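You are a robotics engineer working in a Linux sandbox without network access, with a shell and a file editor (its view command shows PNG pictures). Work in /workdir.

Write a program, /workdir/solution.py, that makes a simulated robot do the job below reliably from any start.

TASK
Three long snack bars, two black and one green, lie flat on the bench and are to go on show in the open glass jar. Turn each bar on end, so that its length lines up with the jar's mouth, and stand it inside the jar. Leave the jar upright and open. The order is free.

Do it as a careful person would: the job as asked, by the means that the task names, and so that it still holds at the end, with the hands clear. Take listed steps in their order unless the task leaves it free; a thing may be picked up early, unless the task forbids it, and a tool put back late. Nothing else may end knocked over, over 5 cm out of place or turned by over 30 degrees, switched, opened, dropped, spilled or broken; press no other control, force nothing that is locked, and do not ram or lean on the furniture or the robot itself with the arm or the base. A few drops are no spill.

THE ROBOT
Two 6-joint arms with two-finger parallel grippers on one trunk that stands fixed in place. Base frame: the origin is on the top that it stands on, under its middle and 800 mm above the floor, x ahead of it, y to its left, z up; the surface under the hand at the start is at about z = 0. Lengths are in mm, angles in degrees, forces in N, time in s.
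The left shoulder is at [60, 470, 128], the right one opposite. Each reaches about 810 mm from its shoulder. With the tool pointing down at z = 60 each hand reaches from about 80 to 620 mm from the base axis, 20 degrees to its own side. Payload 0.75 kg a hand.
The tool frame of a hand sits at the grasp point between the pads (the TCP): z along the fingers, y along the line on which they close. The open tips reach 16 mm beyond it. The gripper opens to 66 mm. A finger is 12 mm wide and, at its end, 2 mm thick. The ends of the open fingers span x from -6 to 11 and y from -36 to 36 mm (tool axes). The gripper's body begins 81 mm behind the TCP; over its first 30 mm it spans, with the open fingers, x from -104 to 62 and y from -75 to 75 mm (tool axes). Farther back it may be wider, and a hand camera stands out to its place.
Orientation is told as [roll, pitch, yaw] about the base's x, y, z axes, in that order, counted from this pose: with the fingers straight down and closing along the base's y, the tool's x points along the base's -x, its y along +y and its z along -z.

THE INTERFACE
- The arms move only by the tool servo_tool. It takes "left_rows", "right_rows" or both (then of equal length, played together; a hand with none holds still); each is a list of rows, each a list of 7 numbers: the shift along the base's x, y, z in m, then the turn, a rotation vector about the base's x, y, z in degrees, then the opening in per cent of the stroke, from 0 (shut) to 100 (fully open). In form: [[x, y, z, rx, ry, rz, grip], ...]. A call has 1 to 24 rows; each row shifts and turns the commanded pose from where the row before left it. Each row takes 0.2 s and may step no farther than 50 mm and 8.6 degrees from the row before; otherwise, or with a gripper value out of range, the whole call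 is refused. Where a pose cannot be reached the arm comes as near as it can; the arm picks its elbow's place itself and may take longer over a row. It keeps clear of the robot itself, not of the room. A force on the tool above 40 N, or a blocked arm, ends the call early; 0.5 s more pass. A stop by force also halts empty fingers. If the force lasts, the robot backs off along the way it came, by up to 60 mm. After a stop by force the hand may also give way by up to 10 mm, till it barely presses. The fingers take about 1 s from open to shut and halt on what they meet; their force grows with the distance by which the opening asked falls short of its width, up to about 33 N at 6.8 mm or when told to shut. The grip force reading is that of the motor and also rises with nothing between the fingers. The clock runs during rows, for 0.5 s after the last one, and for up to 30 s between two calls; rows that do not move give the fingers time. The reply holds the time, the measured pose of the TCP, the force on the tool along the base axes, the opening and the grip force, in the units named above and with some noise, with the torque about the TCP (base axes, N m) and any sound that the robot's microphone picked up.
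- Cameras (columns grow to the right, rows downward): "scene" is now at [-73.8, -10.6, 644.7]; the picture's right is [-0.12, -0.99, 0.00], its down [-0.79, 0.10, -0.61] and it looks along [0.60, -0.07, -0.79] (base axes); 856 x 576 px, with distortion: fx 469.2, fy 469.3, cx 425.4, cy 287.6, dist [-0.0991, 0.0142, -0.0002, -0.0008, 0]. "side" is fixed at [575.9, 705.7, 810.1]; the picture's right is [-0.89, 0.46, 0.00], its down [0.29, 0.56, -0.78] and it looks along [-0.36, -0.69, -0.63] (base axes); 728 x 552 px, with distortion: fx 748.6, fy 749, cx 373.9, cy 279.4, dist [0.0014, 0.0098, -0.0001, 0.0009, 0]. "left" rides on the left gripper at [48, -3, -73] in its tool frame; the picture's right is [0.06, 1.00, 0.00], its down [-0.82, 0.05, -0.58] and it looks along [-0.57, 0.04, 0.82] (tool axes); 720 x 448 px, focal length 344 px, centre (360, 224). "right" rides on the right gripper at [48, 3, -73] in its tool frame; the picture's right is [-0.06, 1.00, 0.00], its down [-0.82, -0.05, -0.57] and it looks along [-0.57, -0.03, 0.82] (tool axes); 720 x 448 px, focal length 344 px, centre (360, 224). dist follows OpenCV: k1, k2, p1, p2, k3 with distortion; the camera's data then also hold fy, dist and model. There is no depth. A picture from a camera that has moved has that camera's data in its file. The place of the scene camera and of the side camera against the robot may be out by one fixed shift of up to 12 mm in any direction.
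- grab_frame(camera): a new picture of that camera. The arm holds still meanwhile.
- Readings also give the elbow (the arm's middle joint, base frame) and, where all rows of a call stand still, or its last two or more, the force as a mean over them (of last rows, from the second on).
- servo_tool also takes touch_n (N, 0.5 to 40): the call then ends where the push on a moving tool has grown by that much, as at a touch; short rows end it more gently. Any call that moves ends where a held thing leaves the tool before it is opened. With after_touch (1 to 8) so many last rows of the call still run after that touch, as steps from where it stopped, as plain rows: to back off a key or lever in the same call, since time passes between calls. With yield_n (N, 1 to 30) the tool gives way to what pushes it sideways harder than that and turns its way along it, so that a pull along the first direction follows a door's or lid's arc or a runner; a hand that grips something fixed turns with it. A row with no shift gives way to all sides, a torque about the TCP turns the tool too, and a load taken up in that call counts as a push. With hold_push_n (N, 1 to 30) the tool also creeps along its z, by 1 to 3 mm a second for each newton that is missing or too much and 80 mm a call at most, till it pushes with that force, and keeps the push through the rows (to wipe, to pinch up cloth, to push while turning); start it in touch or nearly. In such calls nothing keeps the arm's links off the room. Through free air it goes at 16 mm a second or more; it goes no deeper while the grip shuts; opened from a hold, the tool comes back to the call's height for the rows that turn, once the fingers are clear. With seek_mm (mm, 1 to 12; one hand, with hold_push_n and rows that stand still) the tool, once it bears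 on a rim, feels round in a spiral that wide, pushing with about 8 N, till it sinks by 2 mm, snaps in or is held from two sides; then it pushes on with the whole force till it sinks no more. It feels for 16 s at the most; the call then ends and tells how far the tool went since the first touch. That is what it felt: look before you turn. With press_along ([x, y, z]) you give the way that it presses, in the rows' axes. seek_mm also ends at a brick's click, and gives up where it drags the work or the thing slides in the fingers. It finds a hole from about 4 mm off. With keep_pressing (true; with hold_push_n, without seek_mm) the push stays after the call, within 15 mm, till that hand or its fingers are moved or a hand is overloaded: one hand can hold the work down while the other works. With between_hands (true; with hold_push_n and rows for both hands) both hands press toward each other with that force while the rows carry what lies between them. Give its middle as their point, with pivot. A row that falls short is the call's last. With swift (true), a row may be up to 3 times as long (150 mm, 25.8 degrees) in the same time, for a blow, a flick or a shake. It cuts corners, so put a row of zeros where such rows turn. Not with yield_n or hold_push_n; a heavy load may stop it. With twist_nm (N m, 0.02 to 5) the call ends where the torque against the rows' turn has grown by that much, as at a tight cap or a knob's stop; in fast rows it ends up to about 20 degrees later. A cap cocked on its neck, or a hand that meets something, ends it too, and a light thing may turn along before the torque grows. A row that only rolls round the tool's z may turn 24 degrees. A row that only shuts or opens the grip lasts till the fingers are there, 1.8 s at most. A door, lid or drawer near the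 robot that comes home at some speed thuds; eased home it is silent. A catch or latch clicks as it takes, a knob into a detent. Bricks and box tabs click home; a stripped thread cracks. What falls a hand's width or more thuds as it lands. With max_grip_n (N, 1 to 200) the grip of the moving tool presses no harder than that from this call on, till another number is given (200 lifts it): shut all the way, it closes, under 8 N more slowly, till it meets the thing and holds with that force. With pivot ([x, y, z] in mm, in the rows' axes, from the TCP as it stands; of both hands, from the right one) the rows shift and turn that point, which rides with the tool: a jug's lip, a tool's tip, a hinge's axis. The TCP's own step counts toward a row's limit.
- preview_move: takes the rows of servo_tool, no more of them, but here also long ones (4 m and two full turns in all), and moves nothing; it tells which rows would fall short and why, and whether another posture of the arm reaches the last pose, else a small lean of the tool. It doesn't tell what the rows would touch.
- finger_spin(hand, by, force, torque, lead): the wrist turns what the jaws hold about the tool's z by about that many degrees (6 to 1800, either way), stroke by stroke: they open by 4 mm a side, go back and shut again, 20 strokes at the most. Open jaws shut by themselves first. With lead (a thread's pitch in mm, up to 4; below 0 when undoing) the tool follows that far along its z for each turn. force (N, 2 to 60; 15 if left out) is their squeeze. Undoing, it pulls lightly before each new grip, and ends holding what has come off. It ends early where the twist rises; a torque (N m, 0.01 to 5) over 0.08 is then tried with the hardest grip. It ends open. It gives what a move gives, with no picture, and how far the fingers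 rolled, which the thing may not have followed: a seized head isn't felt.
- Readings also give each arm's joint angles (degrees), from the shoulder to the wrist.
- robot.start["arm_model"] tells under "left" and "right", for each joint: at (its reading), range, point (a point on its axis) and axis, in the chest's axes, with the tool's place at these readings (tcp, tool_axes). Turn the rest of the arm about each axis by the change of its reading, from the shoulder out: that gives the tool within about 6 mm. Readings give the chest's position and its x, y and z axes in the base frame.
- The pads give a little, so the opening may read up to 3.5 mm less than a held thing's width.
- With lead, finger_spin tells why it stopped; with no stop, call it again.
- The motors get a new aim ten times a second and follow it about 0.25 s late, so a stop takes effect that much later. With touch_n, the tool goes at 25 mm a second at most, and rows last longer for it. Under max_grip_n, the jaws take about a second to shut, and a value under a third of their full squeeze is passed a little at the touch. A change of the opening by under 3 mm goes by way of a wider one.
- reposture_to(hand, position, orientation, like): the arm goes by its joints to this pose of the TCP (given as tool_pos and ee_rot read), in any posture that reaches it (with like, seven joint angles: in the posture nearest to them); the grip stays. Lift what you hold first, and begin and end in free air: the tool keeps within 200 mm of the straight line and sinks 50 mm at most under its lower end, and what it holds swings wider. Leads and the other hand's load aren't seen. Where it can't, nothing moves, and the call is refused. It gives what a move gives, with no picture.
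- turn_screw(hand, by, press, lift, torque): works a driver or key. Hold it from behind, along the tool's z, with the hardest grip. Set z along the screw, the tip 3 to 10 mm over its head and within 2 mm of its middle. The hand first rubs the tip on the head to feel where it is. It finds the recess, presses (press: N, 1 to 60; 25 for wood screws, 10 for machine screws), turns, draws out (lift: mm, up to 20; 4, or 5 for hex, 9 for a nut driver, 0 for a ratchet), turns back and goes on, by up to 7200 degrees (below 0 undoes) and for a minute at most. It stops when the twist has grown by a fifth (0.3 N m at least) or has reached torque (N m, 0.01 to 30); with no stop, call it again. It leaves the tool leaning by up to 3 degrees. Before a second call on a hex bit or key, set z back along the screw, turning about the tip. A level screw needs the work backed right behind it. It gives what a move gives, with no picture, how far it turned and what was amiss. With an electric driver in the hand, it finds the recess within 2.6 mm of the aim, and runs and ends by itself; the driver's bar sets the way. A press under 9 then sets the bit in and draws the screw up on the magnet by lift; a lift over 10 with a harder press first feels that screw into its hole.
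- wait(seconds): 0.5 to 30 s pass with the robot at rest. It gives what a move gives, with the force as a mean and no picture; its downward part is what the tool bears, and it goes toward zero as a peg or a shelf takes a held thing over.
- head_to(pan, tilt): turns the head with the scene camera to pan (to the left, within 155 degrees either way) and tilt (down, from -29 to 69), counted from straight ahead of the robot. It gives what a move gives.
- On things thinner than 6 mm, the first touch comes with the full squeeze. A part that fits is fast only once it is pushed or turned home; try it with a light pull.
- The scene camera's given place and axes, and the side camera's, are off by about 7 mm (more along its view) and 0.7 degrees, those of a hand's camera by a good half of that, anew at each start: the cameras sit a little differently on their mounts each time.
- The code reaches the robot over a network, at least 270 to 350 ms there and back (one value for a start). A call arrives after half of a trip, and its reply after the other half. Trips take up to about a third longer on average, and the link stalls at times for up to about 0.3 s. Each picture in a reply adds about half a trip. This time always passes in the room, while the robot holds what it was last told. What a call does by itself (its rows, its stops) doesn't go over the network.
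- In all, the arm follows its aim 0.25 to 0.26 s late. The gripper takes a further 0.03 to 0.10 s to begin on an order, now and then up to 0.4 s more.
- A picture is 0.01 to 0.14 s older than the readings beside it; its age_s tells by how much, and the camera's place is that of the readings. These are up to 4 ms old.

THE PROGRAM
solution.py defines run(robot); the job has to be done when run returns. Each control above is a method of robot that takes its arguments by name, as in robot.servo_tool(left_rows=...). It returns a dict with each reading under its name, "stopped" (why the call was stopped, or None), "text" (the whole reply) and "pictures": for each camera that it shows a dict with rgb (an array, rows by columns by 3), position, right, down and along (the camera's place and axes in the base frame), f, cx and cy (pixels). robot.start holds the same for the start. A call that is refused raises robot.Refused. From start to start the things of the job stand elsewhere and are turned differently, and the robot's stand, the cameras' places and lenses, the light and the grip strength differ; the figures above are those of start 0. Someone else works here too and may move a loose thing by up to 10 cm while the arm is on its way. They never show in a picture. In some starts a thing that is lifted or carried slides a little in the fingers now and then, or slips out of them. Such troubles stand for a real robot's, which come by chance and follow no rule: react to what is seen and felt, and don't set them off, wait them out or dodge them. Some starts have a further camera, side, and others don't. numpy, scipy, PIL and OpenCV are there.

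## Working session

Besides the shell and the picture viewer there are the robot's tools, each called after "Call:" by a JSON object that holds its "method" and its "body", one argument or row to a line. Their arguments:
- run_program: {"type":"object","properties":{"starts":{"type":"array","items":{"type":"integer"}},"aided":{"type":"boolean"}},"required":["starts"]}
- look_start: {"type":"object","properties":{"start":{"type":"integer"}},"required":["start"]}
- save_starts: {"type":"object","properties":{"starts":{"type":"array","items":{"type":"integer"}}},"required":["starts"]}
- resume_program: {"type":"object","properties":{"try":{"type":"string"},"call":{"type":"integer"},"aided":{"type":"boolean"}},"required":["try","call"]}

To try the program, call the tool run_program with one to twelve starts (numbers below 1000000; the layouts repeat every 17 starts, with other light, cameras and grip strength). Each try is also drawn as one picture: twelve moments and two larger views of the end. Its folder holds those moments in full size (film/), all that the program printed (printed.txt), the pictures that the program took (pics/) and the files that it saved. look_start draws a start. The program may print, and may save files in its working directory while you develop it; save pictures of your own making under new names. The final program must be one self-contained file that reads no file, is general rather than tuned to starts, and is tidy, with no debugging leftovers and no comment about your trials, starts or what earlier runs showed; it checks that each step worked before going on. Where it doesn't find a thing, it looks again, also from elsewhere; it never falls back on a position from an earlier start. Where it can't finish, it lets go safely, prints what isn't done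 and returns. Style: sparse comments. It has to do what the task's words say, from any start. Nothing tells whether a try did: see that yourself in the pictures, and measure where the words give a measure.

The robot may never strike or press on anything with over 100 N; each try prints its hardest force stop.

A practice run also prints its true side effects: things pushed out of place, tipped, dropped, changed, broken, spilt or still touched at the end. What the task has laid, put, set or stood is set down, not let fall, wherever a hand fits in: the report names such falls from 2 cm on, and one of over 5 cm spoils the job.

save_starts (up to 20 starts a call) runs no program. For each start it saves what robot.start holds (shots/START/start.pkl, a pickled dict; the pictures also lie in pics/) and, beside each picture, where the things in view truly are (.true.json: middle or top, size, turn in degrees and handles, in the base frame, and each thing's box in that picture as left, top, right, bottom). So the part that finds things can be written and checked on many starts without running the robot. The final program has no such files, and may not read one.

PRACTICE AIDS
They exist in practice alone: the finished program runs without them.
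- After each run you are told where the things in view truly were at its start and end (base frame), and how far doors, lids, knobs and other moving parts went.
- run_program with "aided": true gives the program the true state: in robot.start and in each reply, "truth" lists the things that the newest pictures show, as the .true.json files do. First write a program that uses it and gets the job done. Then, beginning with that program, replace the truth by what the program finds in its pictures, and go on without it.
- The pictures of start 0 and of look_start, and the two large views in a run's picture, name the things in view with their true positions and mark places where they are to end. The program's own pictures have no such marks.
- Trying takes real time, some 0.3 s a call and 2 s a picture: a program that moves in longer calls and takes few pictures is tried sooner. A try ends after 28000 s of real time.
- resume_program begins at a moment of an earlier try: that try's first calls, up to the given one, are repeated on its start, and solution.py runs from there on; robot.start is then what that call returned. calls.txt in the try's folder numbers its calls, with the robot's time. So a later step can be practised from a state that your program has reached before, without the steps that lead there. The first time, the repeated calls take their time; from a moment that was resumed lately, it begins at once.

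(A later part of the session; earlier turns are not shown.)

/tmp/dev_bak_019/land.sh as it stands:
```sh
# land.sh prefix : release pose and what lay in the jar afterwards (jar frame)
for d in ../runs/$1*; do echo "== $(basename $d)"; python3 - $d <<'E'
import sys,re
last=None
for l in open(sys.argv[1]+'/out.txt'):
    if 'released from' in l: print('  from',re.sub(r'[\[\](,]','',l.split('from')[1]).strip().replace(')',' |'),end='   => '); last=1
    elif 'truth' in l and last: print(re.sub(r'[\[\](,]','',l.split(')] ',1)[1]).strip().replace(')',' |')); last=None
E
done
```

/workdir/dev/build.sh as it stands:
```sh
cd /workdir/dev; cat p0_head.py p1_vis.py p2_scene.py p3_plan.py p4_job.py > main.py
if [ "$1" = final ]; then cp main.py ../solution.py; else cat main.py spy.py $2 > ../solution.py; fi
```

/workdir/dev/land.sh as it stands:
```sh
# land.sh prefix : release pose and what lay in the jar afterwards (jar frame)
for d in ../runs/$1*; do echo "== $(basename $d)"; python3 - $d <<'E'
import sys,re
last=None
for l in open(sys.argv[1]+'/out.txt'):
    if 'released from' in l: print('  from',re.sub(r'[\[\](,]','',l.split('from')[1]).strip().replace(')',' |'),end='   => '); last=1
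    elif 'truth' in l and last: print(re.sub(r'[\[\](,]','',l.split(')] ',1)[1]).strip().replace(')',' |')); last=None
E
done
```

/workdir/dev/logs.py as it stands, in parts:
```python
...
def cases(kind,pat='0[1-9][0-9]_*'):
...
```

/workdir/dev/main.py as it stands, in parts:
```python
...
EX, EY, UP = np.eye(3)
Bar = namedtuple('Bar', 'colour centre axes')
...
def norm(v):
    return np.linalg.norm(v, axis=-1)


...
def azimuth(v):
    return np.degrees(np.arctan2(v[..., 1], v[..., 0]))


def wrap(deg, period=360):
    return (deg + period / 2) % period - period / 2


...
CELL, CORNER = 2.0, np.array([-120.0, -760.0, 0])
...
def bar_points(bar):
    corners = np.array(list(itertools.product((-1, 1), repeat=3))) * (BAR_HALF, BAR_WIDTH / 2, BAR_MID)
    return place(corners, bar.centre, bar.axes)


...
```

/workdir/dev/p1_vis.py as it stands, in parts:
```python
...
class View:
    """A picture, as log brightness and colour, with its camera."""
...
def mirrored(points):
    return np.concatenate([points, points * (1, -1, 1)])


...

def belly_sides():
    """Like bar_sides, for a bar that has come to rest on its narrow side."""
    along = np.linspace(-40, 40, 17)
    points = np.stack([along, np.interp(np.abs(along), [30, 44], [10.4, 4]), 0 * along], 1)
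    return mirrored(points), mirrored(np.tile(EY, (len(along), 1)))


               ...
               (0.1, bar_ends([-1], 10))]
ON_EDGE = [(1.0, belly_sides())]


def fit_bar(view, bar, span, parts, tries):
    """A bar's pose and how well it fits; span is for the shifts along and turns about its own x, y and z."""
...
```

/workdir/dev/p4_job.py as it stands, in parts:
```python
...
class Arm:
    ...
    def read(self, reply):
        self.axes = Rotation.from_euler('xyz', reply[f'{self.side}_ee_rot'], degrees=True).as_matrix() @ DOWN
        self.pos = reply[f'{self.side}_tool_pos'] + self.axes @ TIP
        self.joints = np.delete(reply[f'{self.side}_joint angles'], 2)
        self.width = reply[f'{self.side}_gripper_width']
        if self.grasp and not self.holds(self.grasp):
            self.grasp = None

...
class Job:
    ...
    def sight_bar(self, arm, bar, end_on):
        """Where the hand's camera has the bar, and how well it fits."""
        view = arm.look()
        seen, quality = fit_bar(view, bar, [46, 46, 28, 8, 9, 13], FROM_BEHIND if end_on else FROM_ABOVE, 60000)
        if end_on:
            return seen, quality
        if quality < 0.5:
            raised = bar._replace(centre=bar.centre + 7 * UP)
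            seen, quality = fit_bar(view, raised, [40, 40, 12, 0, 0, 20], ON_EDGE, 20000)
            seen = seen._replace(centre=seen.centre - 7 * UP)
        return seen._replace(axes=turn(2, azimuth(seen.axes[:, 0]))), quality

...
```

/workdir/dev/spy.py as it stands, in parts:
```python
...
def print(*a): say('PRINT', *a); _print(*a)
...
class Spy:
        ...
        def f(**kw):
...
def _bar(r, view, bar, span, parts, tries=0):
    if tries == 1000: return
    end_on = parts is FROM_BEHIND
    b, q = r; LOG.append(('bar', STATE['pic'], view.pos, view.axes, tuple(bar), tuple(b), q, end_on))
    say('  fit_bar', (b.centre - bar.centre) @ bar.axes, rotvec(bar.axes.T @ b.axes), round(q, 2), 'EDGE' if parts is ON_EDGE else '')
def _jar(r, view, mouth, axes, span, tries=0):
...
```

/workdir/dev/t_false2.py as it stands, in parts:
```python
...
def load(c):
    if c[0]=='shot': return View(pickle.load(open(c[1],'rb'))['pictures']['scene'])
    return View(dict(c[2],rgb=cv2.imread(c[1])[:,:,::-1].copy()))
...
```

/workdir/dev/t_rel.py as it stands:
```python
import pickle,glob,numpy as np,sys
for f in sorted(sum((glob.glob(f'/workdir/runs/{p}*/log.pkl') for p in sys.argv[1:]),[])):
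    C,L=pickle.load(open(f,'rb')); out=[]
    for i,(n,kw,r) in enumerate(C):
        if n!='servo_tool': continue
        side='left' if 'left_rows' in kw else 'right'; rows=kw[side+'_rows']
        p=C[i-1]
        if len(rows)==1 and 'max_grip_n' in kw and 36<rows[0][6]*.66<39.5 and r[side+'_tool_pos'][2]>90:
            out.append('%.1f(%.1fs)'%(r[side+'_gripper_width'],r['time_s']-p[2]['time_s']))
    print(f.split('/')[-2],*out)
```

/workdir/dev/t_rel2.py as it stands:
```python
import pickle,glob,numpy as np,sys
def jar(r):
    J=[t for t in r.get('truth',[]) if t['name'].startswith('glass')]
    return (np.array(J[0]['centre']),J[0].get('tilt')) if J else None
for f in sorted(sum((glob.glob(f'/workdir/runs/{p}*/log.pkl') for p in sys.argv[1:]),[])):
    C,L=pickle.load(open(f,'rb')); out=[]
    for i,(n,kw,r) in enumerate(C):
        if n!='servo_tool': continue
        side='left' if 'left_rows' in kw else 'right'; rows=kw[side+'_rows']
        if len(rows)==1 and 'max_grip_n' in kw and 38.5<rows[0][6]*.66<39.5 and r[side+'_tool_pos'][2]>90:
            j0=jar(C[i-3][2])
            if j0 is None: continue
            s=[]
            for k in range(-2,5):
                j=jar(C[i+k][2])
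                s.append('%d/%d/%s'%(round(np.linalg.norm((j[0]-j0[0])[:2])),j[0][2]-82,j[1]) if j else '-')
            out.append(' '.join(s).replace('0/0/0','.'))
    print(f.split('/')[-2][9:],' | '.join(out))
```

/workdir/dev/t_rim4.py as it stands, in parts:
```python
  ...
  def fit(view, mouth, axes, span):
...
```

Call:
{"method": "run_program", "body": {
  "starts": [2030,1053,1037,1052,1054],
  "aided": true
}}

```text
start 2030: the program ran to its end; ended at 557 s after 251 calls; force stops 0; side effects: none; picture: runs/041_start2030/film.png
truly, at the start (base frame, mm): sesame bar middle [302.0, -176.0, 10.0], turned -82.0 degrees; glass storage jar middle [347.0, -39.0, 82.0], turned -15.0 degrees; pea stick pack middle [301.0, 180.0, 10.0], turned -45.0 degrees; sesame bar middle [322.0, -255.0, 10.0], turned 104.0 degrees; ink pad middle [606.0, 475.0, 438.0], turned -90.0 degrees; purple tub lid middle [370.0, 354.0, 64.0], turned -90.0 degrees; green tub lid middle [230.0, 354.0, 64.0], turned -90.0 degrees; sweet scoop middle [300.0, 489.0, 21.0], turned 2.0 degrees; stock card middle [586.0, 630.0, 430.0], turned -90.0 degrees; tub with the purple lid middle [370.0, 354.0, 33.0], turned -90.0 degrees; tub with the green lid middle [230.0, 354.0, 33.0], turned -90.0 degrees; tub with the white lid middle [606.0, 320.0, 463.0], turned -90.0 degrees; tongs middle [326.0, 690.0, 15.0], turned 0.0 degrees; spray bottle trigger middle [404.0, 850.0, 225.0], turned to -0.0 degrees (shut 0.0, open 20.0); shop scale middle [370.0, -530.0, 210.0], turned -90.0 degrees; steel mixing bowl middle [580.0, 384.0, 40.0], turned -90.0 degrees
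truly, at the end (base frame, mm): sesame bar middle [375.0, -47.0, 67.0], turned 74.0 degrees; glass storage jar middle [347.0, -39.0, 82.0], turned -15.0 degrees; pea stick pack middle [355.0, -42.0, 67.0], turned 75.0 degrees; sesame bar middle [331.0, -51.0, 67.0], turned 76.0 degrees; shop scale middle [370.0, -530.0, 210.0], turned -90.0 degrees; ink pad middle [606.0, 475.0, 438.0], turned -90.0 degrees; shop scale tare button middle [226.0, -590.0, 64.0], slid to -0.0 (shut 0.0, open 2.0); purple tub lid middle [370.0, 354.0, 64.0], turned -90.0 degrees; stock card middle [586.0, 630.0, 430.0], turned -90.0 degrees; green tub lid middle [230.0, 354.0, 64.0], turned -90.0 degrees; sweet scoop middle [300.0, 489.0, 21.0], turned 2.0 degrees; tub with the white lid middle [606.0, 320.0, 463.0], turned -90.0 degrees; tub with the purple lid middle [370.0, 354.0, 33.0], turned -90.0 degrees; tub with the green lid middle [230.0, 354.0, 33.0], turned -90.0 degrees; power key of the label printer middle [280.0, -782.0, 89.0], slid to -0.0 (shut 0.0, open 2.0); tongs middle [326.0, 690.0, 15.0], turned 0.0 degrees
truly, parts that move: spray bottle trigger turns from 0 (shut) to 20 (open) degrees: -0 at the start, -0 to -0 on the way, -0 at the end; shop scale tare button slides from 0 (shut) to 2 (open) mm: -0 at the start, -0 to -0 on the way, -0 at the end; power key of the label printer slides from 0 (shut) to 2 (open) mm: -0 at the start, -0 to -0 on the way, -0 at the end; lid of the label printer turns from 0 (shut) to 105 (open) degrees: -0 at the start, -0 to -0 on the way, -0 at the end
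the right arm stopped: stopped in row 6 (right hand): the held thing left the tool; the commanded pose is now the measured one
the right arm stopped: stopped in row 6 (right hand): the held thing left the tool; the commanded pose is now the measured one
the right arm stopped: stopped in row 6 (right hand): the held thing left the tool; the commanded pose is now the measured one
the black bar is not seen where it was
the black bar is not seen where it was
the black bar is not seen where it was
the black bar is not seen where it was
the black bar is not seen where it was
the black bar is not seen where it was
the black bar is not seen where it was
the black bar is not seen where it was
the right arm stopped: stopped in row 2 (right hand): the held thing left the tool; the commanded pose is now the measured one

start 1053: the program ran to its end; ended at 264 s after 127 calls; force stops 0; side effects: none; picture: runs/041_start1053/film.png
truly, at the start (base frame, mm): sesame bar middle [163.0, 130.0, 10.0], turned -116.0 degrees; glass storage jar middle [179.0, 283.0, 82.0], turned 23.0 degrees; pea stick pack middle [242.0, 436.0, 10.0], turned 128.0 degrees; sesame bar middle [413.0, 103.0, 10.0], turned 2.0 degrees; power key of the label printer middle [280.0, -482.0, 89.0], slid to -0.0 (shut 0.0, open 2.0); green sweets key of the label printer middle [280.0, -520.0, 89.0], slid to -0.0 (shut 0.0, open 2.0); lid of the label printer middle [374.0, -520.0, 92.0], turned to -0.0 degrees (shut 0.0, open 105.0); purple sweets key of the label printer middle [280.0, -558.0, 89.0], slid to -0.0 (shut 0.0, open 2.0); label printer middle [323.0, -520.0, 44.0], turned -90.0 degrees; shop scale tare button middle [226.0, -290.0, 64.0], slid to -0.0 (shut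 0.0, open 2.0); shop scale middle [370.0, -230.0, 210.0], turned -90.0 degrees; purple tub lid middle [268.0, 730.0, 64.0], turned -90.0 degrees; lid middle [550.0, 320.0, 13.0], turned -90.0 degrees; label printer cord middle [609.0, -571.0, 24.0]; tub with the purple lid middle [268.0, 730.0, 33.0], turned -90.0 degrees
truly, at the end (base frame, mm): sesame bar middle [180.0, 278.0, 65.0], turned 6.0 degrees; glass storage jar middle [178.0, 283.0, 82.0], turned 23.0 degrees; pea stick pack middle [181.0, 256.0, 66.0], turned 6.0 degrees; sesame bar middle [194.0, 299.0, 68.0], turned 179.0 degrees; power key of the label printer middle [280.0, -482.0, 89.0], slid to -0.0 (shut 0.0, open 2.0); green sweets key of the label printer middle [280.0, -520.0, 89.0], slid to -0.0 (shut 0.0, open 2.0); lid of the label printer middle [374.0, -520.0, 92.0], turned to -0.0 degrees (shut 0.0, open 105.0); purple sweets key of the label printer middle [280.0, -558.0, 89.0], slid to -0.0 (shut 0.0, open 2.0); label printer middle [323.0, -520.0, 44.0], turned -90.0 degrees; shop scale tare button middle [226.0, -290.0, 64.0], slid to -0.0 (shut 0.0, open 2.0); shop scale middle [370.0, -230.0, 210.0], turned -90.0 degrees; purple tub lid middle [268.0, 730.0, 64.0], turned -90.0 degrees; tub with the purple lid middle [268.0, 730.0, 33.0], turned -90.0 degrees; green tub lid middle [128.0, 730.0, 64.0], turned -90.0 degrees; lid middle [550.0, 320.0, 13.0], turned -90.0 degrees; label printer cord middle [609.0, -571.0, 24.0]
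truly, parts that move: power key of the label printer slides from 0 (shut) to 2 (open) mm: -0 at the start, -0 to -0 on the way, -0 at the end; green sweets key of the label printer slides from 0 (shut) to 2 (open) mm: -0 at the start, -0 to -0 on the way, -0 at the end; lid of the label printer turns from 0 (shut) to 105 (open) degrees: -0 at the start, -0 to -0 on the way, -0 at the end; purple sweets key of the label printer slides from 0 (shut) to 2 (open) mm: -0 at the start, -0 to -0 on the way, -0 at the end; shop scale tare button slides from 0 (shut) to 2 (open) mm: -0 at the start, -0 to -0 on the way, -0 at the end
the left arm stopped: stopped in row 6 (left hand): the held thing left the tool; the commanded pose is now the measured one

start 1037: the program ran to its end; ended at 295 s after 146 calls; force stops 0; side effects: none; picture: runs/041_start1037/film.png
truly, at the start (base frame, mm): sesame bar middle [213.0, -105.0, 10.0], turned -85.0 degrees; glass storage jar middle [394.0, -43.0, 82.0], turned 170.0 degrees; pea stick pack middle [247.0, 219.0, 10.0], turned -143.0 degrees; sesame bar middle [293.0, -361.0, 10.0], turned 106.0 degrees; purple tub lid middle [370.0, 364.0, 64.0], turned -90.0 degrees; green tub lid middle [230.0, 364.0, 64.0], turned -90.0 degrees; stock card middle [586.0, 530.0, 430.0], turned -90.0 degrees; sweet scoop middle [300.0, 499.0, 21.0], turned 2.0 degrees; ink pad middle [606.0, 375.0, 438.0], turned -90.0 degrees; tub with the purple lid middle [370.0, 364.0, 33.0], turned -90.0 degrees; tub with the green lid middle [230.0, 364.0, 33.0], turned -90.0 degrees; tongs middle [326.0, 590.0, 15.0], turned 0.0 degrees; spray bottle middle [440.0, 750.0, 135.0], turned 0.0 degrees; steel mixing bowl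 middle [580.0, 394.0, 40.0], turned -90.0 degrees; tub with the white lid middle [606.0, 220.0, 463.0], turned -90.0 degrees; white tub lid middle [606.0, 220.0, 494.0], turned -90.0 degrees
truly, at the end (base frame, mm): sesame bar middle [422.0, -34.0, 67.0], turned 107.0 degrees; glass storage jar middle [394.0, -43.0, 82.0], turned 170.0 degrees; pea stick pack middle [376.0, -27.0, 66.0], turned -73.0 degrees; sesame bar middle [400.0, -33.0, 67.0], turned -73.0 degrees; stock card middle [586.0, 530.0, 430.0], turned -90.0 degrees; ink pad middle [606.0, 375.0, 438.0], turned -90.0 degrees; purple tub lid middle [370.0, 364.0, 64.0], turned -90.0 degrees; green tub lid middle [230.0, 364.0, 64.0], turned -90.0 degrees; shop scale middle [370.0, -630.0, 210.0], turned -90.0 degrees; sweet scoop middle [300.0, 499.0, 21.0], turned 2.0 degrees; tub with the purple lid middle [370.0, 364.0, 33.0], turned -90.0 degrees; tub with the green lid middle [230.0, 364.0, 33.0], turned -90.0 degrees; tongs middle [326.0, 590.0, 15.0], turned 0.0 degrees; shop scale tare button middle [226.0, -690.0, 64.0], slid to -0.0 (shut 0.0, open 2.0); tub with the white lid middle [606.0, 220.0, 463.0], turned -90.0 degrees; spray bottle middle [440.0, 750.0, 135.0], turned 0.0 degrees
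truly, parts that move: shop scale tare button slides from 0 (shut) to 2 (open) mm: -0 at the start, -0 to -0 on the way, -0 at the end; top drawer slides from 0 (shut) to 695 (open) mm: 0 at the start, 0 to 0 on the way, 0 at the end; second drawer slides from 0 (shut) to 695 (open) mm: 0 at the start, 0 to 0 on the way, 0 at the end; spray bottle trigger turns from 0 (shut) to 20 (open) degrees: -0 at the start, -0 to -0 on the way, -0 at the end

start 1052: the program ran to its end; ended at 260 s after 123 calls; force stops 0; side effects: none; picture: runs/041_start1052/film.png
truly, at the start (base frame, mm): sesame bar middle [168.0, -232.0, 10.0], turned 92.0 degrees; glass storage jar middle [196.0, -145.0, 82.0], turned -88.0 degrees; pea stick pack middle [304.0, 88.0, 10.0], turned -133.0 degrees; sesame bar middle [437.0, -391.0, 10.0], turned 25.0 degrees; stock card middle [586.0, 530.0, 430.0], turned -90.0 degrees; spray bottle trigger middle [403.0, 750.0, 225.0], turned to -0.0 degrees (shut 0.0, open 20.0); ink pad middle [606.0, 375.0, 438.0], turned -90.0 degrees; sweet scoop middle [300.0, 377.0, 21.0], turned 2.0 degrees; tongs middle [326.0, 590.0, 15.0], turned 0.0 degrees; purple tub lid middle [370.0, 242.0, 64.0], turned -90.0 degrees; green tub lid middle [230.0, 242.0, 64.0], turned -90.0 degrees; tub with the purple lid middle [370.0, 242.0, 33.0], turned -90.0 degrees; tub with the green lid middle [230.0, 242.0, 33.0], turned -90.0 degrees; spray bottle middle [440.0, 750.0, 135.0], turned 0.0 degrees; tub with the white lid middle [606.0, 220.0, 463.0], turned -90.0 degrees; white tub lid middle [606.0, 220.0, 494.0], turned -90.0 degrees
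truly, at the end (base frame, mm): sesame bar middle [214.0, -128.0, 66.0], turned -63.0 degrees; glass storage jar middle [196.0, -145.0, 82.0], turned -88.0 degrees; pea stick pack middle [196.0, -141.0, 65.0], turned -63.0 degrees; sesame bar middle [217.0, -165.0, 67.0], turned -137.0 degrees; stock card middle [586.0, 530.0, 430.0], turned -90.0 degrees; ink pad middle [606.0, 375.0, 438.0], turned -90.0 degrees; shop scale middle [370.0, -630.0, 210.0], turned -90.0 degrees; spray bottle trigger middle [403.0, 750.0, 225.0], turned to -0.0 degrees (shut 0.0, open 20.0); shop scale tare button middle [226.0, -690.0, 64.0], slid to -0.0 (shut 0.0, open 2.0); sweet scoop middle [300.0, 377.0, 21.0], turned 2.0 degrees; tongs middle [326.0, 590.0, 15.0], turned 0.0 degrees; purple tub lid middle [370.0, 242.0, 64.0], turned -90.0 degrees; green tub lid middle [230.0, 242.0, 64.0], turned -90.0 degrees; tub with the white lid middle [606.0, 220.0, 463.0], turned -90.0 degrees; white tub lid middle [606.0, 220.0, 494.0], turned -90.0 degrees; tub with the purple lid middle [370.0, 242.0, 33.0], turned -90.0 degrees
truly, parts that move: spray bottle trigger turns from 0 (shut) to 20 (open) degrees: -0 at the start, -0 to -0 on the way, -0 at the end; shop scale tare button slides from 0 (shut) to 2 (open) mm: -0 at the start, -0 to -0 on the way, -0 at the end
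the black bar is not seen where it was

start 1054: the program ran to its end; ended at 307 s after 154 calls; force stops 0; side effects: none; picture: runs/041_start1054/film.png
truly, at the start (base frame, mm): sesame bar middle [213.0, -105.0, 10.0], turned -85.0 degrees; glass storage jar middle [394.0, -43.0, 82.0], turned 170.0 degrees; pea stick pack middle [247.0, 219.0, 10.0], turned -143.0 degrees; sesame bar middle [293.0, -361.0, 10.0], turned 106.0 degrees; stock card middle [586.0, 530.0, 430.0], turned -90.0 degrees; purple tub lid middle [370.0, 364.0, 64.0], turned -90.0 degrees; green tub lid middle [230.0, 364.0, 64.0], turned -90.0 degrees; ink pad middle [606.0, 375.0, 438.0], turned -90.0 degrees; spray bottle trigger middle [403.0, 750.0, 225.0], turned to -0.0 degrees (shut 0.0, open 20.0); sweet scoop middle [300.0, 499.0, 21.0], turned 2.0 degrees; tub with the purple lid middle [370.0, 364.0, 33.0], turned -90.0 degrees; tub with the green lid middle [230.0, 364.0, 33.0], turned -90.0 degrees; tongs middle [326.0, 590.0, 15.0], turned 0.0 degrees; rubber stamp middle [606.0, 680.0, 469.0], turned -90.0 degrees; spray bottle middle [440.0, 750.0, 135.0], turned 0.0 degrees; tub with the white lid middle [606.0, 220.0, 463.0], turned -90.0 degrees
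truly, at the end (base frame, mm): sesame bar middle [423.0, -38.0, 67.0], turned 99.0 degrees; glass storage jar middle [394.0, -43.0, 82.0], turned 170.0 degrees; pea stick pack middle [379.0, -30.0, 66.0], turned -93.0 degrees; sesame bar middle [401.0, -42.0, 66.0], turned -81.0 degrees; stock card middle [586.0, 530.0, 430.0], turned -90.0 degrees; ink pad middle [606.0, 375.0, 438.0], turned -90.0 degrees; purple tub lid middle [370.0, 364.0, 64.0], turned -90.0 degrees; green tub lid middle [230.0, 364.0, 64.0], turned -90.0 degrees; spray bottle trigger middle [403.0, 750.0, 225.0], turned to -0.0 degrees (shut 0.0, open 20.0); shop scale middle [370.0, -630.0, 210.0], turned -90.0 degrees; sweet scoop middle [300.0, 499.0, 21.0], turned 2.0 degrees; tub with the purple lid middle [370.0, 364.0, 33.0], turned -90.0 degrees; tub with the green lid middle [230.0, 364.0, 33.0], turned -90.0 degrees; tongs middle [326.0, 590.0, 15.0], turned 0.0 degrees; shop scale tare button middle [226.0, -690.0, 64.0], slid to -0.0 (shut 0.0, open 2.0); rubber stamp middle [606.0, 680.0, 469.0], turned -90.0 degrees
truly, parts that move: spray bottle trigger turns from 0 (shut) to 20 (open) degrees: -0 at the start, -0 to -0 on the way, -0 at the end; shop scale tare button slides from 0 (shut) to 2 (open) mm: -0 at the start, -0 to -0 on the way, -0 at the end; top drawer slides from 0 (shut) to 695 (open) mm: 0 at the start, 0 to 0 on the way, 0 at the end; second drawer slides from 0 (shut) to 695 (open) mm: 0 at the start, 0 to 0 on the way, 0 at the end
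the black bar is not seen where it was
```

```bash
cd /workdir/dev; R=$(ls ../runs | tail -1 | cut -c1-3); python3 t_rel.py $R; python3 t_rel2.py $R; sh land.sh $R; grep -h find_jar ../runs/$R*/out.txt | awk '{print $NF}' | sort -n | tr '\n' ' '
```

```text
041_start1037 39.0(1.3s) 39.2(1.6s) 39.5(1.3s)
041_start1052 38.9(1.6s) 39.2(1.5s) 39.2(1.5s)
041_start1053 37.6(1.3s) 36.2(1.2s) 39.2(1.2s) 39.0(1.4s)
041_start1054 39.0(1.2s) 38.9(1.2s) 39.3(1.6s)
041_start2030 39.4(1.2s) 38.9(1.3s) 39.4(1.3s)
1037 . . . . . . . | . . . . . . . | . . . . . . .
1052 . . . . . . . | . . . . . . . | . . . . . . .
1053 . . . 1/0/0 1/0/0 1/0/0 1/0/0 | . . . . . . . | . . . . . . .
1054 . . . . . . . | . . . . . . . | . . . . . . .
2030 . . 1/1/1 . . . . | . . . . . . . | . . . . . . .
== 041_start1037
  from 17 0 123 9 84 |   => 29 9 67 19 82 |
  from 29 9 67 19 82 | -2 2 124 3 84 |   => 28 9 67 18 82 | 6 10 67 18 80 |
  from 28 9 67 18 82 | -23 0 130 3 84 | 6 10 67 18 80 |   => 28 9 67 17 81 | -18 16 66 17 79 | 6 10 67 17 80 |
== 041_start1052
  from 15 2 120 -1 82 |   => 23 -18 67 -55 83 |
  from -4 1 124 2 83 | 23 -18 67 -55 83 |   => 18 17 66 26 75 | 23 -19 67 -56 83 |
  from 18 17 66 26 75 | -22 -2 132 4 82 | 23 -19 67 -56 83 |   => 18 17 66 27 76 | 0 4 65 27 74 | 21 -20 67 -47 80 |
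== 041_start1053
  from 16 0 121 1 82 |   =>   from 16 0 121 1 82 |   => 27 3 66 7 77 |
  from -4 1 129 5 81 | 27 3 66 7 77 |   => 5 2 65 7 74 | 27 3 66 7 77 |
  from 5 2 65 7 74 | 27 3 66 7 77 | -23 1 130 -2 83 |   => 5 2 65 6 74 | 27 3 66 6 77 | -16 16 68 -1 75 |
== 041_start1054
  from 15 1 120 10 83 |   => 29 6 67 6 82 |
  from 29 6 67 6 82 | -3 0 125 3 83 |   => 29 5 67 6 82 | 6 1 66 12 78 |
  from 29 5 67 6 82 | -25 -2 126 4 82 | 6 1 66 12 78 |   => 29 5 67 9 81 | -15 13 66 -3 77 | 7 1 66 9 77 |
== 041_start2030
  from 18 0 125 0 84 |   => 29 -3 67 -7 81 |
  from 29 -3 67 -7 81 | -5 -1 124 -2 84 |   => 29 -3 67 -6 81 | 8 -2 67 -6 80 |
  from 29 -3 67 -6 81 | 8 -2 67 -6 80 | -21 0 125 0 97 |   => 29 -3 67 -6 81 | 8 -2 67 -5 80 | -14 -15 67 -4 100 |
0.67 0.75 0.75 0.75 0.75 0.75 0.75 0.75 0.75 0.75 0.75 0.75 0.75 0.83 0.83 0.86 0.87 0.87 0.91 0.91 0.91 0.92 0.93 0.93 0.93 0.93 0.93 0.93 0.93 0.93 0.93 0.93 0.93 0.93 0.93 0.94 0.94 0.94 0.94 0.94 0.95 0.97 0.97 
```

```bash
cd /workdir; cp dev/cand_v4.py solution.py; grep -E "SURVEY|truth|TAKE|fit_bar|PRINT|LAY|DRAG| grip" runs/041_start2030/out.txt | cut -c1-170 | sed -n 14,90p
```

```text
[41]   grip 39.0 39.4 [372.3 -40.5 132.9] [2.2, 7.2, 7.4]
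[48] SURVEY [342.  -40.2  -0. ] [('b', 320, -254, 15), ('g', 298, 172, 43)] inside 1
[48]   truth [('ses', [375, -47, 67], 163, 81), ('gla', [347, -39, 82], 75, 0), ('pea', [300, 174, 10], 43, 0), ('ses', [322, -255, 10], 14, 0)] [([29, -3, 67], -7, 81)]
[48] TAKE left green [298. 172.] 43
[52]   fit_bar [-1.1  1.2 -5.1] [-0.5  4.4  0.8] 1.0 
[55]   fit_bar [1.  0.6 2.3] [-0.  -2.5  0.5] 0.9 
[58]   grip 0 33.4 [261.5 138.8   4.3] [-1.1, 5.3, 3.0]
[78]   grip 39.0 38.9 [360.2 -42.6 142.2] [-3.1, 6.4, 1.1]
[85] SURVEY [342.3 -40.5  -0. ] [('b', 320, -254, 16)] inside 2
[85]   truth [('ses', [375, -47, 67], 164, 81), ('gla', [347, -39, 82], 75, 0), ('pea', [355, -42, 67], 164, 80), ('ses', [322, -255, 10], 14, 0)] [([29, -3, 67], -6, 81)
[85] TAKE right black [ 320. -254.] 16 0 -5 66.0
[89]   fit_bar [-2.1 12.1 -2.1] [ 1.8 -1.8 -2.4] 0.83 
[96]   grip 0 33.1 [ 314.8 -237.8    1.9] [-3.2, 2.3, 9.1]
[97] LAY [ 330. -200.   10.] -15
[105] SURVEY [342.1 -40.1  -0. ] [('b', 332, -204, 167)] inside 2
[105]   truth [('ses', [375, -47, 67], 164, 81), ('gla', [347, -39, 82], 75, 0), ('pea', [355, -42, 67], 164, 80), ('ses', [335, -205, 10], 167, 0)] [([29, -3, 67], -6, 8
[105] TAKE right black [ 332. -204.] -13
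[109]   fit_bar [-11.5 -15.6 -20.3] [ 1.   9.  -3.8] 1.02 
[111]   fit_bar [-0.2  6.1  7.4] [-2.6 -4.6  1.9] 1.05 
[116]   grip 0 33.1 [ 272.2 -198.6   -2.2] [-0.3, 1.7, -0.2]
[117] PRINT the right arm stopped: stopped in row 6 (right hand): the held thing left the tool; the commanded pose is now the measured one
[120] SURVEY [342.1 -40.3  -0. ] [('b', 330, -212, 165)] inside 2
[120]   truth [('ses', [375, -47, 67], 164, 81), ('gla', [347, -39, 82], 75, 0), ('pea', [355, -42, 67], 164, 80), ('ses', [333, -213, 10], 165, 0)] [([29, -3, 67], -6, 8
[120] TAKE right black [ 330. -212.] -15
[124]   fit_bar [ -9.1 -15.5 -21.7] [ 0.8  9.  -3.5] 1.02 
[126]   fit_bar [-3.5  5.   7.1] [-2.8 -4.   1.3] 1.05 
[129]   grip 0 33.2 [ 268.5 -205.2   -2.9] [-0.5, -10.7, 3.0]
[130] PRINT the right arm stopped: stopped in row 6 (right hand): the held thing left the tool; the commanded pose is now the measured one
[133] SURVEY [342.  -40.1  -0. ] [('b', 307, -232, 150)] inside 2
[133]   truth [('ses', [375, -47, 67], 164, 81), ('gla', [347, -39, 82], 75, 0), ('pea', [355, -42, 67], 164, 80), ('ses', [310, -233, 15], 159, 58)] [([29, -3, 67], -6, 
[133] TAKE right black [ 307. -232.] -30
[137]   fit_bar [ 24.  -11.7 -23.8] [-8.1  7.1  4.3] 0.58 
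[137] PRINT the black bar is not seen where it was
[140] SURVEY [342. -40.  -0.] [('b', 307, -232, 150)] inside 2
[140]   truth [('ses', [375, -47, 67], 164, 81), ('gla', [347, -39, 82], 75, 0), ('pea', [355, -42, 67], 164, 80), ('ses', [310, -233, 15], 159, 58)] [([29, -3, 67], -6, 
[140] TAKE right black [ 307. -232.] -30
[144]   fit_bar [ 37.6 -16.1 -24.5] [7.7 7.2 1.9] 0.65 
[144] PRINT the black bar is not seen where it was
[147] SURVEY [341.9 -40.2   0. ] [('b', 307, -232, 150)] inside 2
[147]   truth [('ses', [375, -47, 67], 164, 81), ('gla', [347, -39, 82], 75, 0), ('pea', [355, -42, 67], 164, 80), ('ses', [310, -233, 15], 159, 58)] [([29, -3, 67], -6, 
[147] TAKE right black [ 307. -232.] 150 0 -5 66.0
[151]   fit_bar [ 10.5 -12.7 -27.7] [ 8.3 -5.5 10.3] 0.46 
[151]   fit_bar [ 35.4  -4.  -10.3] [0. 0. 2.] 0.56 EDGE
[151] PRINT the black bar is not seen where it was
[154] SURVEY [342.  -40.3  -0. ] [('b', 307, -232, 150)] inside 2
[154]   truth [('ses', [375, -47, 67], 164, 81), ('gla', [347, -39, 82], 75, 0), ('pea', [355, -42, 67], 164, 80), ('ses', [310, -233, 15], 159, 58)] [([29, -3, 67], -6, 
[154] TAKE right black [ 307. -232.] -30 0 -5 66.0
[158]   fit_bar [-10.8   7.8 -27.9] [-7.3 -8.7  0.9] 0.32 
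[158]   fit_bar [-9.4  8.  12. ] [0.  0.  6.6] 0.47 EDGE
[158] PRINT the black bar is not seen where it was
[161] SURVEY [341.9 -40.1  -0. ] [('b', 307, -232, 150)] inside 2
[161]   truth [('ses', [375, -47, 67], 164, 81), ('gla', [347, -39, 82], 75, 0), ('pea', [355, -42, 67], 164, 80), ('ses', [310, -233, 15], 159, 58)] [([29, -3, 67], -6, 
[161] TAKE right black [ 307. -232.] 150 -22 -5 66.0
[165]   fit_bar [ 43.5  -6.8 -27.9] [ 7.8 -0.8 11.1] 0.45 
[165]   fit_bar [33.9 -3.7 -7.9] [0. 0. 2.] 0.55 EDGE
[165] PRINT the black bar is not seen where it was
[168] SURVEY [341.9 -40.3  -0. ] [('b', 307, -232, 150)] inside 2
[168]   truth [('ses', [375, -47, 67], 164, 81), ('gla', [347, -39, 82], 75, 0), ('pea', [355, -42, 67], 164, 80), ('ses', [310, -233, 15], 159, 58)] [([29, -3, 67], -6, 
[168] TAKE right black [ 307. -232.] -30 -22 -5 66.0
[172]   fit_bar [-10.4   7.7 -28. ] [2.8 1.  1.5] 0.34 
[172]   fit_bar [-9.6  7.6 12. ] [0. 0. 7.] 0.48 EDGE
[172] PRINT the black bar is not seen where it was
[175] SURVEY [342.1 -40.2  -0. ] [('b', 307, -232, 150)] inside 2
[175]   truth [('ses', [375, -47, 67], 164, 81), ('gla', [347, -39, 82], 75, 0), ('pea', [355, -42, 67], 164, 80), ('ses', [310, -233, 15], 159, 58)] [([29, -3, 67], -6, 
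[175] TAKE right black [ 307. -232.] -30 22 -5 66.0
[179]   fit_bar [-11.5   8.5 -28. ] [7.5 8.3 1.2] 0.35 
[179]   fit_bar [-11.2   8.1  12. ] [0.  0.  7.8] 0.5 EDGE
[179] PRINT the black bar is not seen where it was
[182] SURVEY [342.  -40.3  -0. ] [('b', 307, -232, 150)] inside 2
[182]   truth [('ses', [375, -47, 67], 164, 81), ('gla', [347, -39, 82], 75, 0), ('pea', [355, -42, 67], 164, 80), ('ses', [310, -233, 15], 159, 58)] [([29, -3, 67], -6, 
[182] TAKE right black [ 307. -232.] 150 22 -5 66.0
[186]   fit_bar [  9.9 -12.1 -27.8] [ 6.7 -7.8 10.5] 0.47 
[186]   fit_bar [34.2 -3.1 -8.2] [0. 0. 2.] 0.56 EDGE
[186] PRINT the black bar is not seen where it was
[189] SURVEY [344.7 -37.   -0. ] [('b', 307, -232, 150)] inside 2
[189]   truth [('ses', [375, -47, 67], 164, 81), ('gla', [347, -39, 82], 75, 0), ('pea', [355, -42, 67], 164, 80), ('ses', [310, -233, 15], 159, 58)] [([29, -3, 67], -6, 
[189] TAKE right black [ 307. -232.] 150 0 -25 66.0
```

```bash
cd /workdir; grep -E "TAKE|fit_bar|PRINT|LAY|DRAG| grip" runs/041_start2030/out.txt | awk -F'[][]' '$2>=189' | cut -c1-110 | head -20; python3 - <<'E'
import cv2,numpy as np
ims=[cv2.imread(f'runs/041_start2030/my_{n}_right.png')[0:300,180:540] for n in ('137','151','158','193')]
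cv2.imwrite('/tmp/a.png',np.hstack(ims))
E
cat dev/logs.py; sed -n 1,30p dev/v_edge.py
```

```text
[189] TAKE right black [ 307. -232.] 150 0 -25 66.0
[193]   fit_bar [ 10.7  -1.6 -22.3] [3.1 6.  1.5] 0.36 
[193]   fit_bar [ 9.9 -0.5 12. ] [0.  0.  8.2] 0.65 EDGE
[197]   grip 0 27.3 [ 298.9 -227.2    5.4] [-3.0, -5.3, 3.7]
[198] LAY [ 290. -200.   10.] 135
[200] PRINT the right arm stopped: stopped in row 2 (right hand): the held thing left the tool; the commanded 
[202] DRAG right black [ 165. -351.] -9 -24 -5 [-28.    4.9  -1.2] [34.4 83.1  0. ]
[206]   fit_bar [-16.8   3.8 -12.4] [-1.7  4.8 -2.1] 0.57 
[207]   grip 0 0.0 [ 138.8 -309.4   75.6] [-0.4, -0.7, 1.1]
[216] TAKE right black [ 198. -275.] -8
[220]   fit_bar [ -9.2 -21.1 -21. ] [ 0.8  8.  -5.1] 0.93 
[222]   fit_bar [-4.3  6.4  7.5] [-3.3 -4.6  1.8] 0.96 
[225]   grip 0 33.0 [ 135.1 -276.    -2.1] [2.1, -5.7, 2.9]
[244]   grip 39.0 39.4 [335.4 -33.9 149.3] [-1.3, -1.5, 2.0]
import pickle,glob,os,sys,time
exec(open('main.py').read())
np.set_printoptions(suppress=True,precision=0,linewidth=200)
def cases(kind,pat='0[1-9][0-9]_*'):
    for d in sorted(glob.glob('/workdir/runs/'+pat)):
        if not os.path.exists(d+'/log.pkl'): continue
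        C,L=pickle.load(open(d+'/log.pkl','rb'))
        for e in L:
            if e[0]!=kind: continue
            (cam,p),=C[e[1]-1][2]['pictures'].items()
            p=dict(p,rgb=cv2.imread(f'{d}/my_{e[1]:03d}_{cam}.png')[:,:,::-1])
            yield os.path.basename(d),e,p,C
from logs import *
ims=[]
for name,e,p,C in cases('bar',sys.argv[1]):
    _,n,pos,axes,g,b,q,end_on=e; g=Bar(*g)
    if end_on or n<int(sys.argv[2]) or len(ims)>=14: continue
    v=View(p,pos,axes)
    b,q2=fit_bar(v,g._replace(centre=g.centre+7*UP),[40,40,8,0,0,20],ON_EDGE,20000)
    im=p['rgb'][:,:,::-1].copy()
    for u in v.project(place(belly_sides()[0],b.centre,b.axes)): cv2.circle(im,tuple(u.round().astype(int).tolist()),1,(0,0,255),-1)
    c=np.clip(v.project(b.centre).round().astype(int),(100,150),(620,298)); im=im[c[1]-150:c[1]+150,c[0]-100:c[0]+100].copy()
    cv2.putText(im,f'{n} flat {q:.2f} edge {q2:.2f}',(3,14),0,.45,(0,0,255),1); cv2.putText(im,f'{b.centre} {azimuth(b.axes[:,0])%180:.0f}',(3,290),0,.45,(0,0,255),1); ims.append(im)
while len(ims)%7: ims.append(ims[0]*0)
cv2.imwrite('/workdir/pics/z.png',np.vstack([np.hstack(ims[k:k+7]) for k in range(0,len(ims),7)]))
```

View /tmp/a.png

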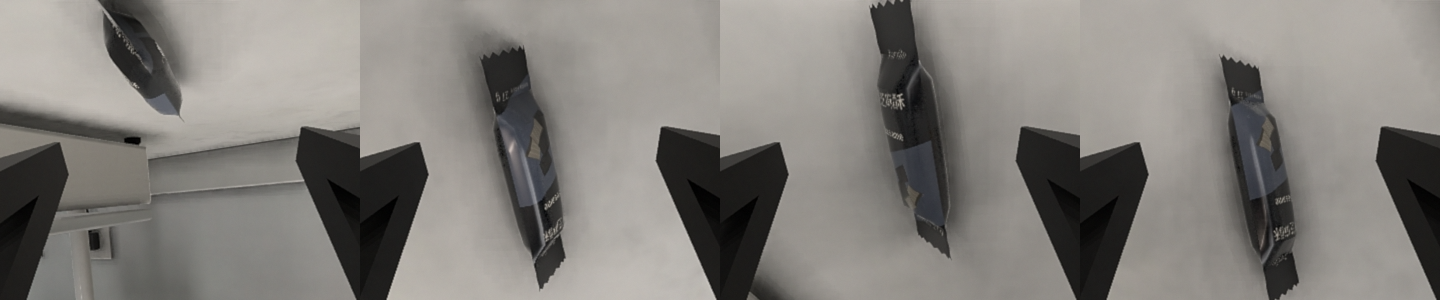

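```bash
cd /workdir/dev; python3 - <<'E'
def sub(p, old, new):
    s=open(p).read(); assert s.count(old)==1,(p,old,s.count(old)); open(p,'w').write(s.replace(old,new))
sub('p1_vis.py','''def belly_sides():
    """Like bar_sides, for a bar that has come to rest on its narrow side."""
    along = np.linspace(-40, 40, 17)
    points = np.stack([along, np.interp(np.abs(along), [30, 44], [10.4, 4]), 0 * along], 1)
    return mirrored(points), mirrored(np.tile(EY, (len(along), 1)))
''','''def rolled_sides(length, half, rise):
    """Like bar_sides, for a bar that rests rolled over; half and rise are given for its belly and its ends."""
    along = np.linspace(-length, length, 19)
    points = np.stack([along, *(np.interp(np.abs(along), [30, 44], pair) for pair in (half, rise))], 1)
    return np.concatenate([points, points * (1, -1, -1)]), mirrored(np.tile(EY, (len(along), 1)))
''')
sub('p1_vis.py','ON_EDGE = [(1.0, belly_sides())]\n','''ROLLED = [[(1.0, rolled_sides(*shape))]
          for shape in ((40, (10.4, 4), (0, 0)), (58, (13, 9), (6, 14)), (58, (13, 9), (-6, -14)))]
''')
sub('p4_job.py','''            seen, quality = fit_bar(view, raised, [40, 40, 12, 0, 0, 20], ON_EDGE, 20000)
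''','''            fits = [fit_bar(view, raised, [40, 40, 12, 0, 0, 20], outline, 20000) for outline in ROLLED]
            seen, quality = max(fits, key=lambda fit: fit[1])
''')
sub('spy.py',"'EDGE' if parts is ON_EDGE else ''","*['ROLLED%d' % k for k, o in enumerate(ROLLED) if parts is o]")
E
cat p0_head.py p1_vis.py p2_scene.py p3_plan.py p4_job.py > main.py
cat > t_roll.py <<'E'
from logs import *
seen=set()
for name,e,p,C in cases('bar'):
    _,n,pos,axes,g,b,q,end_on=e; g=Bar(*g)
    if end_on or (name,n) in seen: continue
    seen.add((name,n))
    T=[t for t in C[n-1][2].get('truth',[]) if t['name'][:3] in('ses','pea') and norm(np.array(t['centre'])-g.centre)<130]
    if not T: continue
    t=min(T,key=lambda t:norm(np.array(t['centre'])-g.centre))
    if t['tilt']<20 and q>.6: continue
    v=View(p,pos,axes); r=g._replace(centre=g.centre+7*UP)
    F=[fit_bar(v,r,[40,40,12,0,0,20],o,20000) for o in ROLLED]; b,_=max(F,key=lambda f:f[1])
    print(name,n,g.colour,'tilt',t['tilt'],'flat %.2f'%q,'rolled',*['%.2f'%f[1] for f in F],'err',(b.centre-t['centre'])@g.axes,round(wrap(azimuth(b.axes[:,0])-t['yaw']-90,180)))
E
time python3 t_roll.py
```

```text
018_start2 125 green tilt 0 flat 0.55 rolled 0.34 0.36 0.40 err [30. -5. 16.] -3
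019_start16 87 black tilt 58 flat 0.31 rolled 0.67 0.43 0.61 err [ 6. -6. -1.] 1
019_start16 95 black tilt 58 flat 0.35 rolled 0.73 0.59 0.34 err [-0.  3. -7.] 2
019_start16 102 black tilt 58 flat 0.34 rolled 0.76 0.62 0.34 err [ 1.  4. -6.] 2
019_start16 109 black tilt 58 flat 0.30 rolled 0.67 0.43 0.61 err [ 6. -6. -1.] 1
019_start16 116 black tilt 58 flat 0.29 rolled 0.69 0.43 0.60 err [ 5. -6. -1.] 1
019_start16 123 black tilt 58 flat 0.35 rolled 0.74 0.60 0.35 err [ 1.  3. -7.] 2
019_start16 130 black tilt 58 flat 0.32 rolled 0.74 0.36 0.56 err [  2.  -8. -10.] 1
019_start16 139 black tilt 58 flat 0.36 rolled 0.85 0.56 0.38 err [  7.   6. -10.] 1
019_start16 146 black tilt 58 flat 0.30 rolled 0.74 0.62 0.36 err [-2. -2. -4.] 2
019_start16 153 black tilt 58 flat 0.33 rolled 0.67 0.41 0.53 err [33.  5. -8.] 2
019_start16 160 black tilt 58 flat 0.34 rolled 0.76 0.61 0.35 err [ 1.  4. -3.] 2
019_start16 167 black tilt 58 flat 0.31 rolled 0.68 0.43 0.62 err [ 6. -6. -0.] 0
019_start16 174 black tilt 58 flat 0.32 rolled 0.73 0.37 0.57 err [  3.  -8. -10.] 1
019_start16 184 black tilt 58 flat 0.37 rolled 0.84 0.56 0.39 err [  8.   6. -10.] 1
019_start16 191 black tilt 58 flat 0.29 rolled 0.71 0.60 0.37 err [-2. -2. -3.] 2
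019_start16 198 black tilt 58 flat 0.36 rolled 0.85 0.57 0.39 err [10.  6. -9.] 0
019_start16 205 black tilt 58 flat 0.33 rolled 0.69 0.41 0.54 err [33.  5. -9.] 2
020_start16 6 black tilt 180 flat 1.06 rolled 0.54 0.54 0.55 err [18. -6. 11.] 6
022_start12 94 green tilt 180 flat 0.89 rolled 0.44 0.43 0.46 err [12.  1. 19.] 2
022_start12 198 black tilt 180 flat 0.93 rolled 0.52 0.47 0.44 err [-4. -5. 14.] -2
022_start12 216 black tilt 180 flat 1.03 rolled 0.66 0.46 0.74 err [-8.  5. 14.] -3
023_start2 50 green tilt 0 flat 0.55 rolled 0.33 0.36 0.40 err [29. -5. 16.] -3
026_start1053 128 green tilt 180 flat 0.91 rolled 0.44 0.40 0.48 err [16. -6. 15.] 6
026_start1053 194 black tilt 122 flat 0.39 rolled 0.57 0.50 0.70 err [-8.  2. -5.] 1
026_start1053 232 black tilt 122 flat 0.38 rolled 0.63 0.42 0.61 err [-8.  6. -8.] 0
026_start1053 270 black tilt 122 flat 0.36 rolled 0.62 0.43 0.59 err [-7.  7. -6.] 0
028_start1067 41 black tilt 0 flat 0.59 rolled 0.36 0.32 0.40 err [-6. -1. 19.] 4
030_start1083 124 black tilt 180 flat 1.01 rolled 0.54 0.51 0.55 err [-13.  -0.  19.] -2
032_start1106 20 black tilt 0 flat 0.59 rolled 0.52 0.48 0.56 err [-9. -2. 14.] -6
032_start1106 61 green tilt 0 flat 0.48 rolled 0.38 0.35 0.22 err [-12.   5.   7.] -4
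033_start2005 110 green tilt 0 flat 0.60 rolled 0.37 0.39 0.38 err [11.  5. 15.] -4
041_start2030 151 black tilt 58 flat 0.46 rolled 0.55 0.66 0.84 err [ 15.  -8. -10.] 0
041_start2030 158 black tilt 58 flat 0.32 rolled 0.49 0.69 0.52 err [ -9.   7. -10.] -1
041_start2030 165 black tilt 58 flat 0.45 rolled 0.56 0.65 0.84 err [ 19.  -8. -10.] -1
041_start2030 172 black tilt 58 flat 0.34 rolled 0.49 0.70 0.51 err [ -9.   6. -10.] -1
041_start2030 179 black tilt 58 flat 0.35 rolled 0.51 0.68 0.47 err [ -9.   7. -10.] -1
041_start2030 186 black tilt 58 flat 0.47 rolled 0.56 0.66 0.84 err [ 18.  -7. -10.] -1
041_start2030 193 black tilt 58 flat 0.36 rolled 0.62 0.77 0.83 err [ 19.   1. -10.] 0
041_start2030 206 black tilt 180 flat 0.57 rolled 0.68 0.48 0.64 err [35. -1. -5.] 8
real	0m27.437s
user	0m24.140s
sys	0m0.546s
```

```bash
cd /workdir/dev; cp main.py cand_v4.py; cp main.py ../solution.py; cat > t_scan.py <<'E'
import pickle,glob,numpy as np,sys
for f in sorted(sum((glob.glob(f'/workdir/runs/{p}*/log.pkl') for p in sys.argv[1:]),[])):
    C,L=pickle.load(open(f,'rb')); last={}; out=[]; fmax=(0,0)
    rel=[i for i,(n,kw,r) in enumerate(C) if 'max_grip_n' in kw and 38.5<(kw.get('left_rows') or kw.get('right_rows'))[0][6]*.66<39.5]
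    for i,(n,kw,r) in enumerate(C):
        for s in ('left','right'):
            if s+'_force' in r: fmax=max(fmax,(round(np.linalg.norm(r[s+'_force'])),i+1))
        for t in r.get('truth',[]):
            if t['name'][:3] in('ses','pea') or 'centre' not in t or 'lid' in t['name'][-3:] and 'tub with' not in t['name'] and t['name']!='lid': continue
            c=np.array(t['centre'],float)
            if t['name'] in last and np.linalg.norm(c-last[t['name']])>1.5 and not (t['name'].startswith('glass') and any(-2<=i-k<=3 for k in rel)):
                out.append(f"{i+1}:{t['name'][:18]} {np.linalg.norm(c-last[t['name']]):.0f}")
            last[t['name']]=c
    if out or fmax[0]>33: print(f.split('/')[-2],'F',fmax,*out)
E
python3 t_scan.py 024 026 028 030 032 033 041
```

```text
024_start1020 F (28, 69) 151:glass storage jar 2
024_start1021 F (25, 163) 47:tub with the green 13
033_start2005 F (36, 112)
```

```bash
cd /workdir/dev; awk -F'[][]' '$2>=38 && $2<=50' ../runs/024_start1021/out.txt | cut -c1-140; cat > t_tub.py <<'E'
from logs import *
C,L=pickle.load(open('../runs/024_start1021/log.pkl','rb'))
for i in range(43,49): print(i+1,C[i][0],{k:v for k,v in C[i][1].items() if 'rows' not in k},C[i][2].get('left_tool_pos'),C[i][2].get('left_gripper_width'))
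e=[e for e in L if e[0]=='survey'][0]; H=e[4].astype(float)
T={t['name']:t for t in C[1][2]['truth']}
for n in T:
    if 'green' in n and 'tub' in n: print(n,T[n]['centre'],T[n].get('size'))
im=cv2.resize(cv2.cvtColor((255-np.clip(H*1.6,0,255)).astype(np.uint8),cv2.COLOR_GRAY2BGR),None,fx=4,fy=4,interpolation=0)
px=lambda p:tuple((((np.array(p,float)-CORNER)/CELL+.5)*4)[1::-1].round().astype(int).tolist())
for n in ('green tub lid','purple tub lid'): cv2.circle(im,px(T[n]['centre']),int(T[n]['size'][0]),(0,0,255),1)
for b in e[3]:
    b=Bar(*b); cv2.polylines(im,[cv2.convexHull(np.array([px(p) for p in bar_points(b)]))],True,(0,160,0),1)
c=px((260,350,0)); cv2.imwrite('/tmp/a.png',im[c[1]-280:c[1]+280,c[0]-300:c[0]+300][::-1,::-1])
E
python3 t_tub.py
```

```text
[40]   fit_bar [  3.7 -12.7  -2.8] [-2.   2.8  0.5] 0.79 
[45] STOP touch
[46]   grip 0 30.4 [228.  253.9   8.6] [-1.1, 2.9, 1.8]
[47] LAY [290. 200.  10.] 0
44 servo_tool {} [232.4, 237.6, 37.2] 52.1
45 servo_tool {'touch_n': 6} [232.2, 241.5, 20.2] 51.9
46 servo_tool {'max_grip_n': 18} [231.7, 244.0, 21.1] 30.4
47 servo_tool {} [232.2, 244.2, 122.9] 30.3
48 servo_tool {} [320.1, 199.1, 133.8] 30.3
49 servo_tool {} [324.7, 197.5, 69.9] 30.3
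green tub lid [244.0, 357.0, 64.0] [116.0, 116.0, 10.0]
tub with the green lid [244.0, 357.0, 33.0] [108.0, 108.0, 65.0]
```

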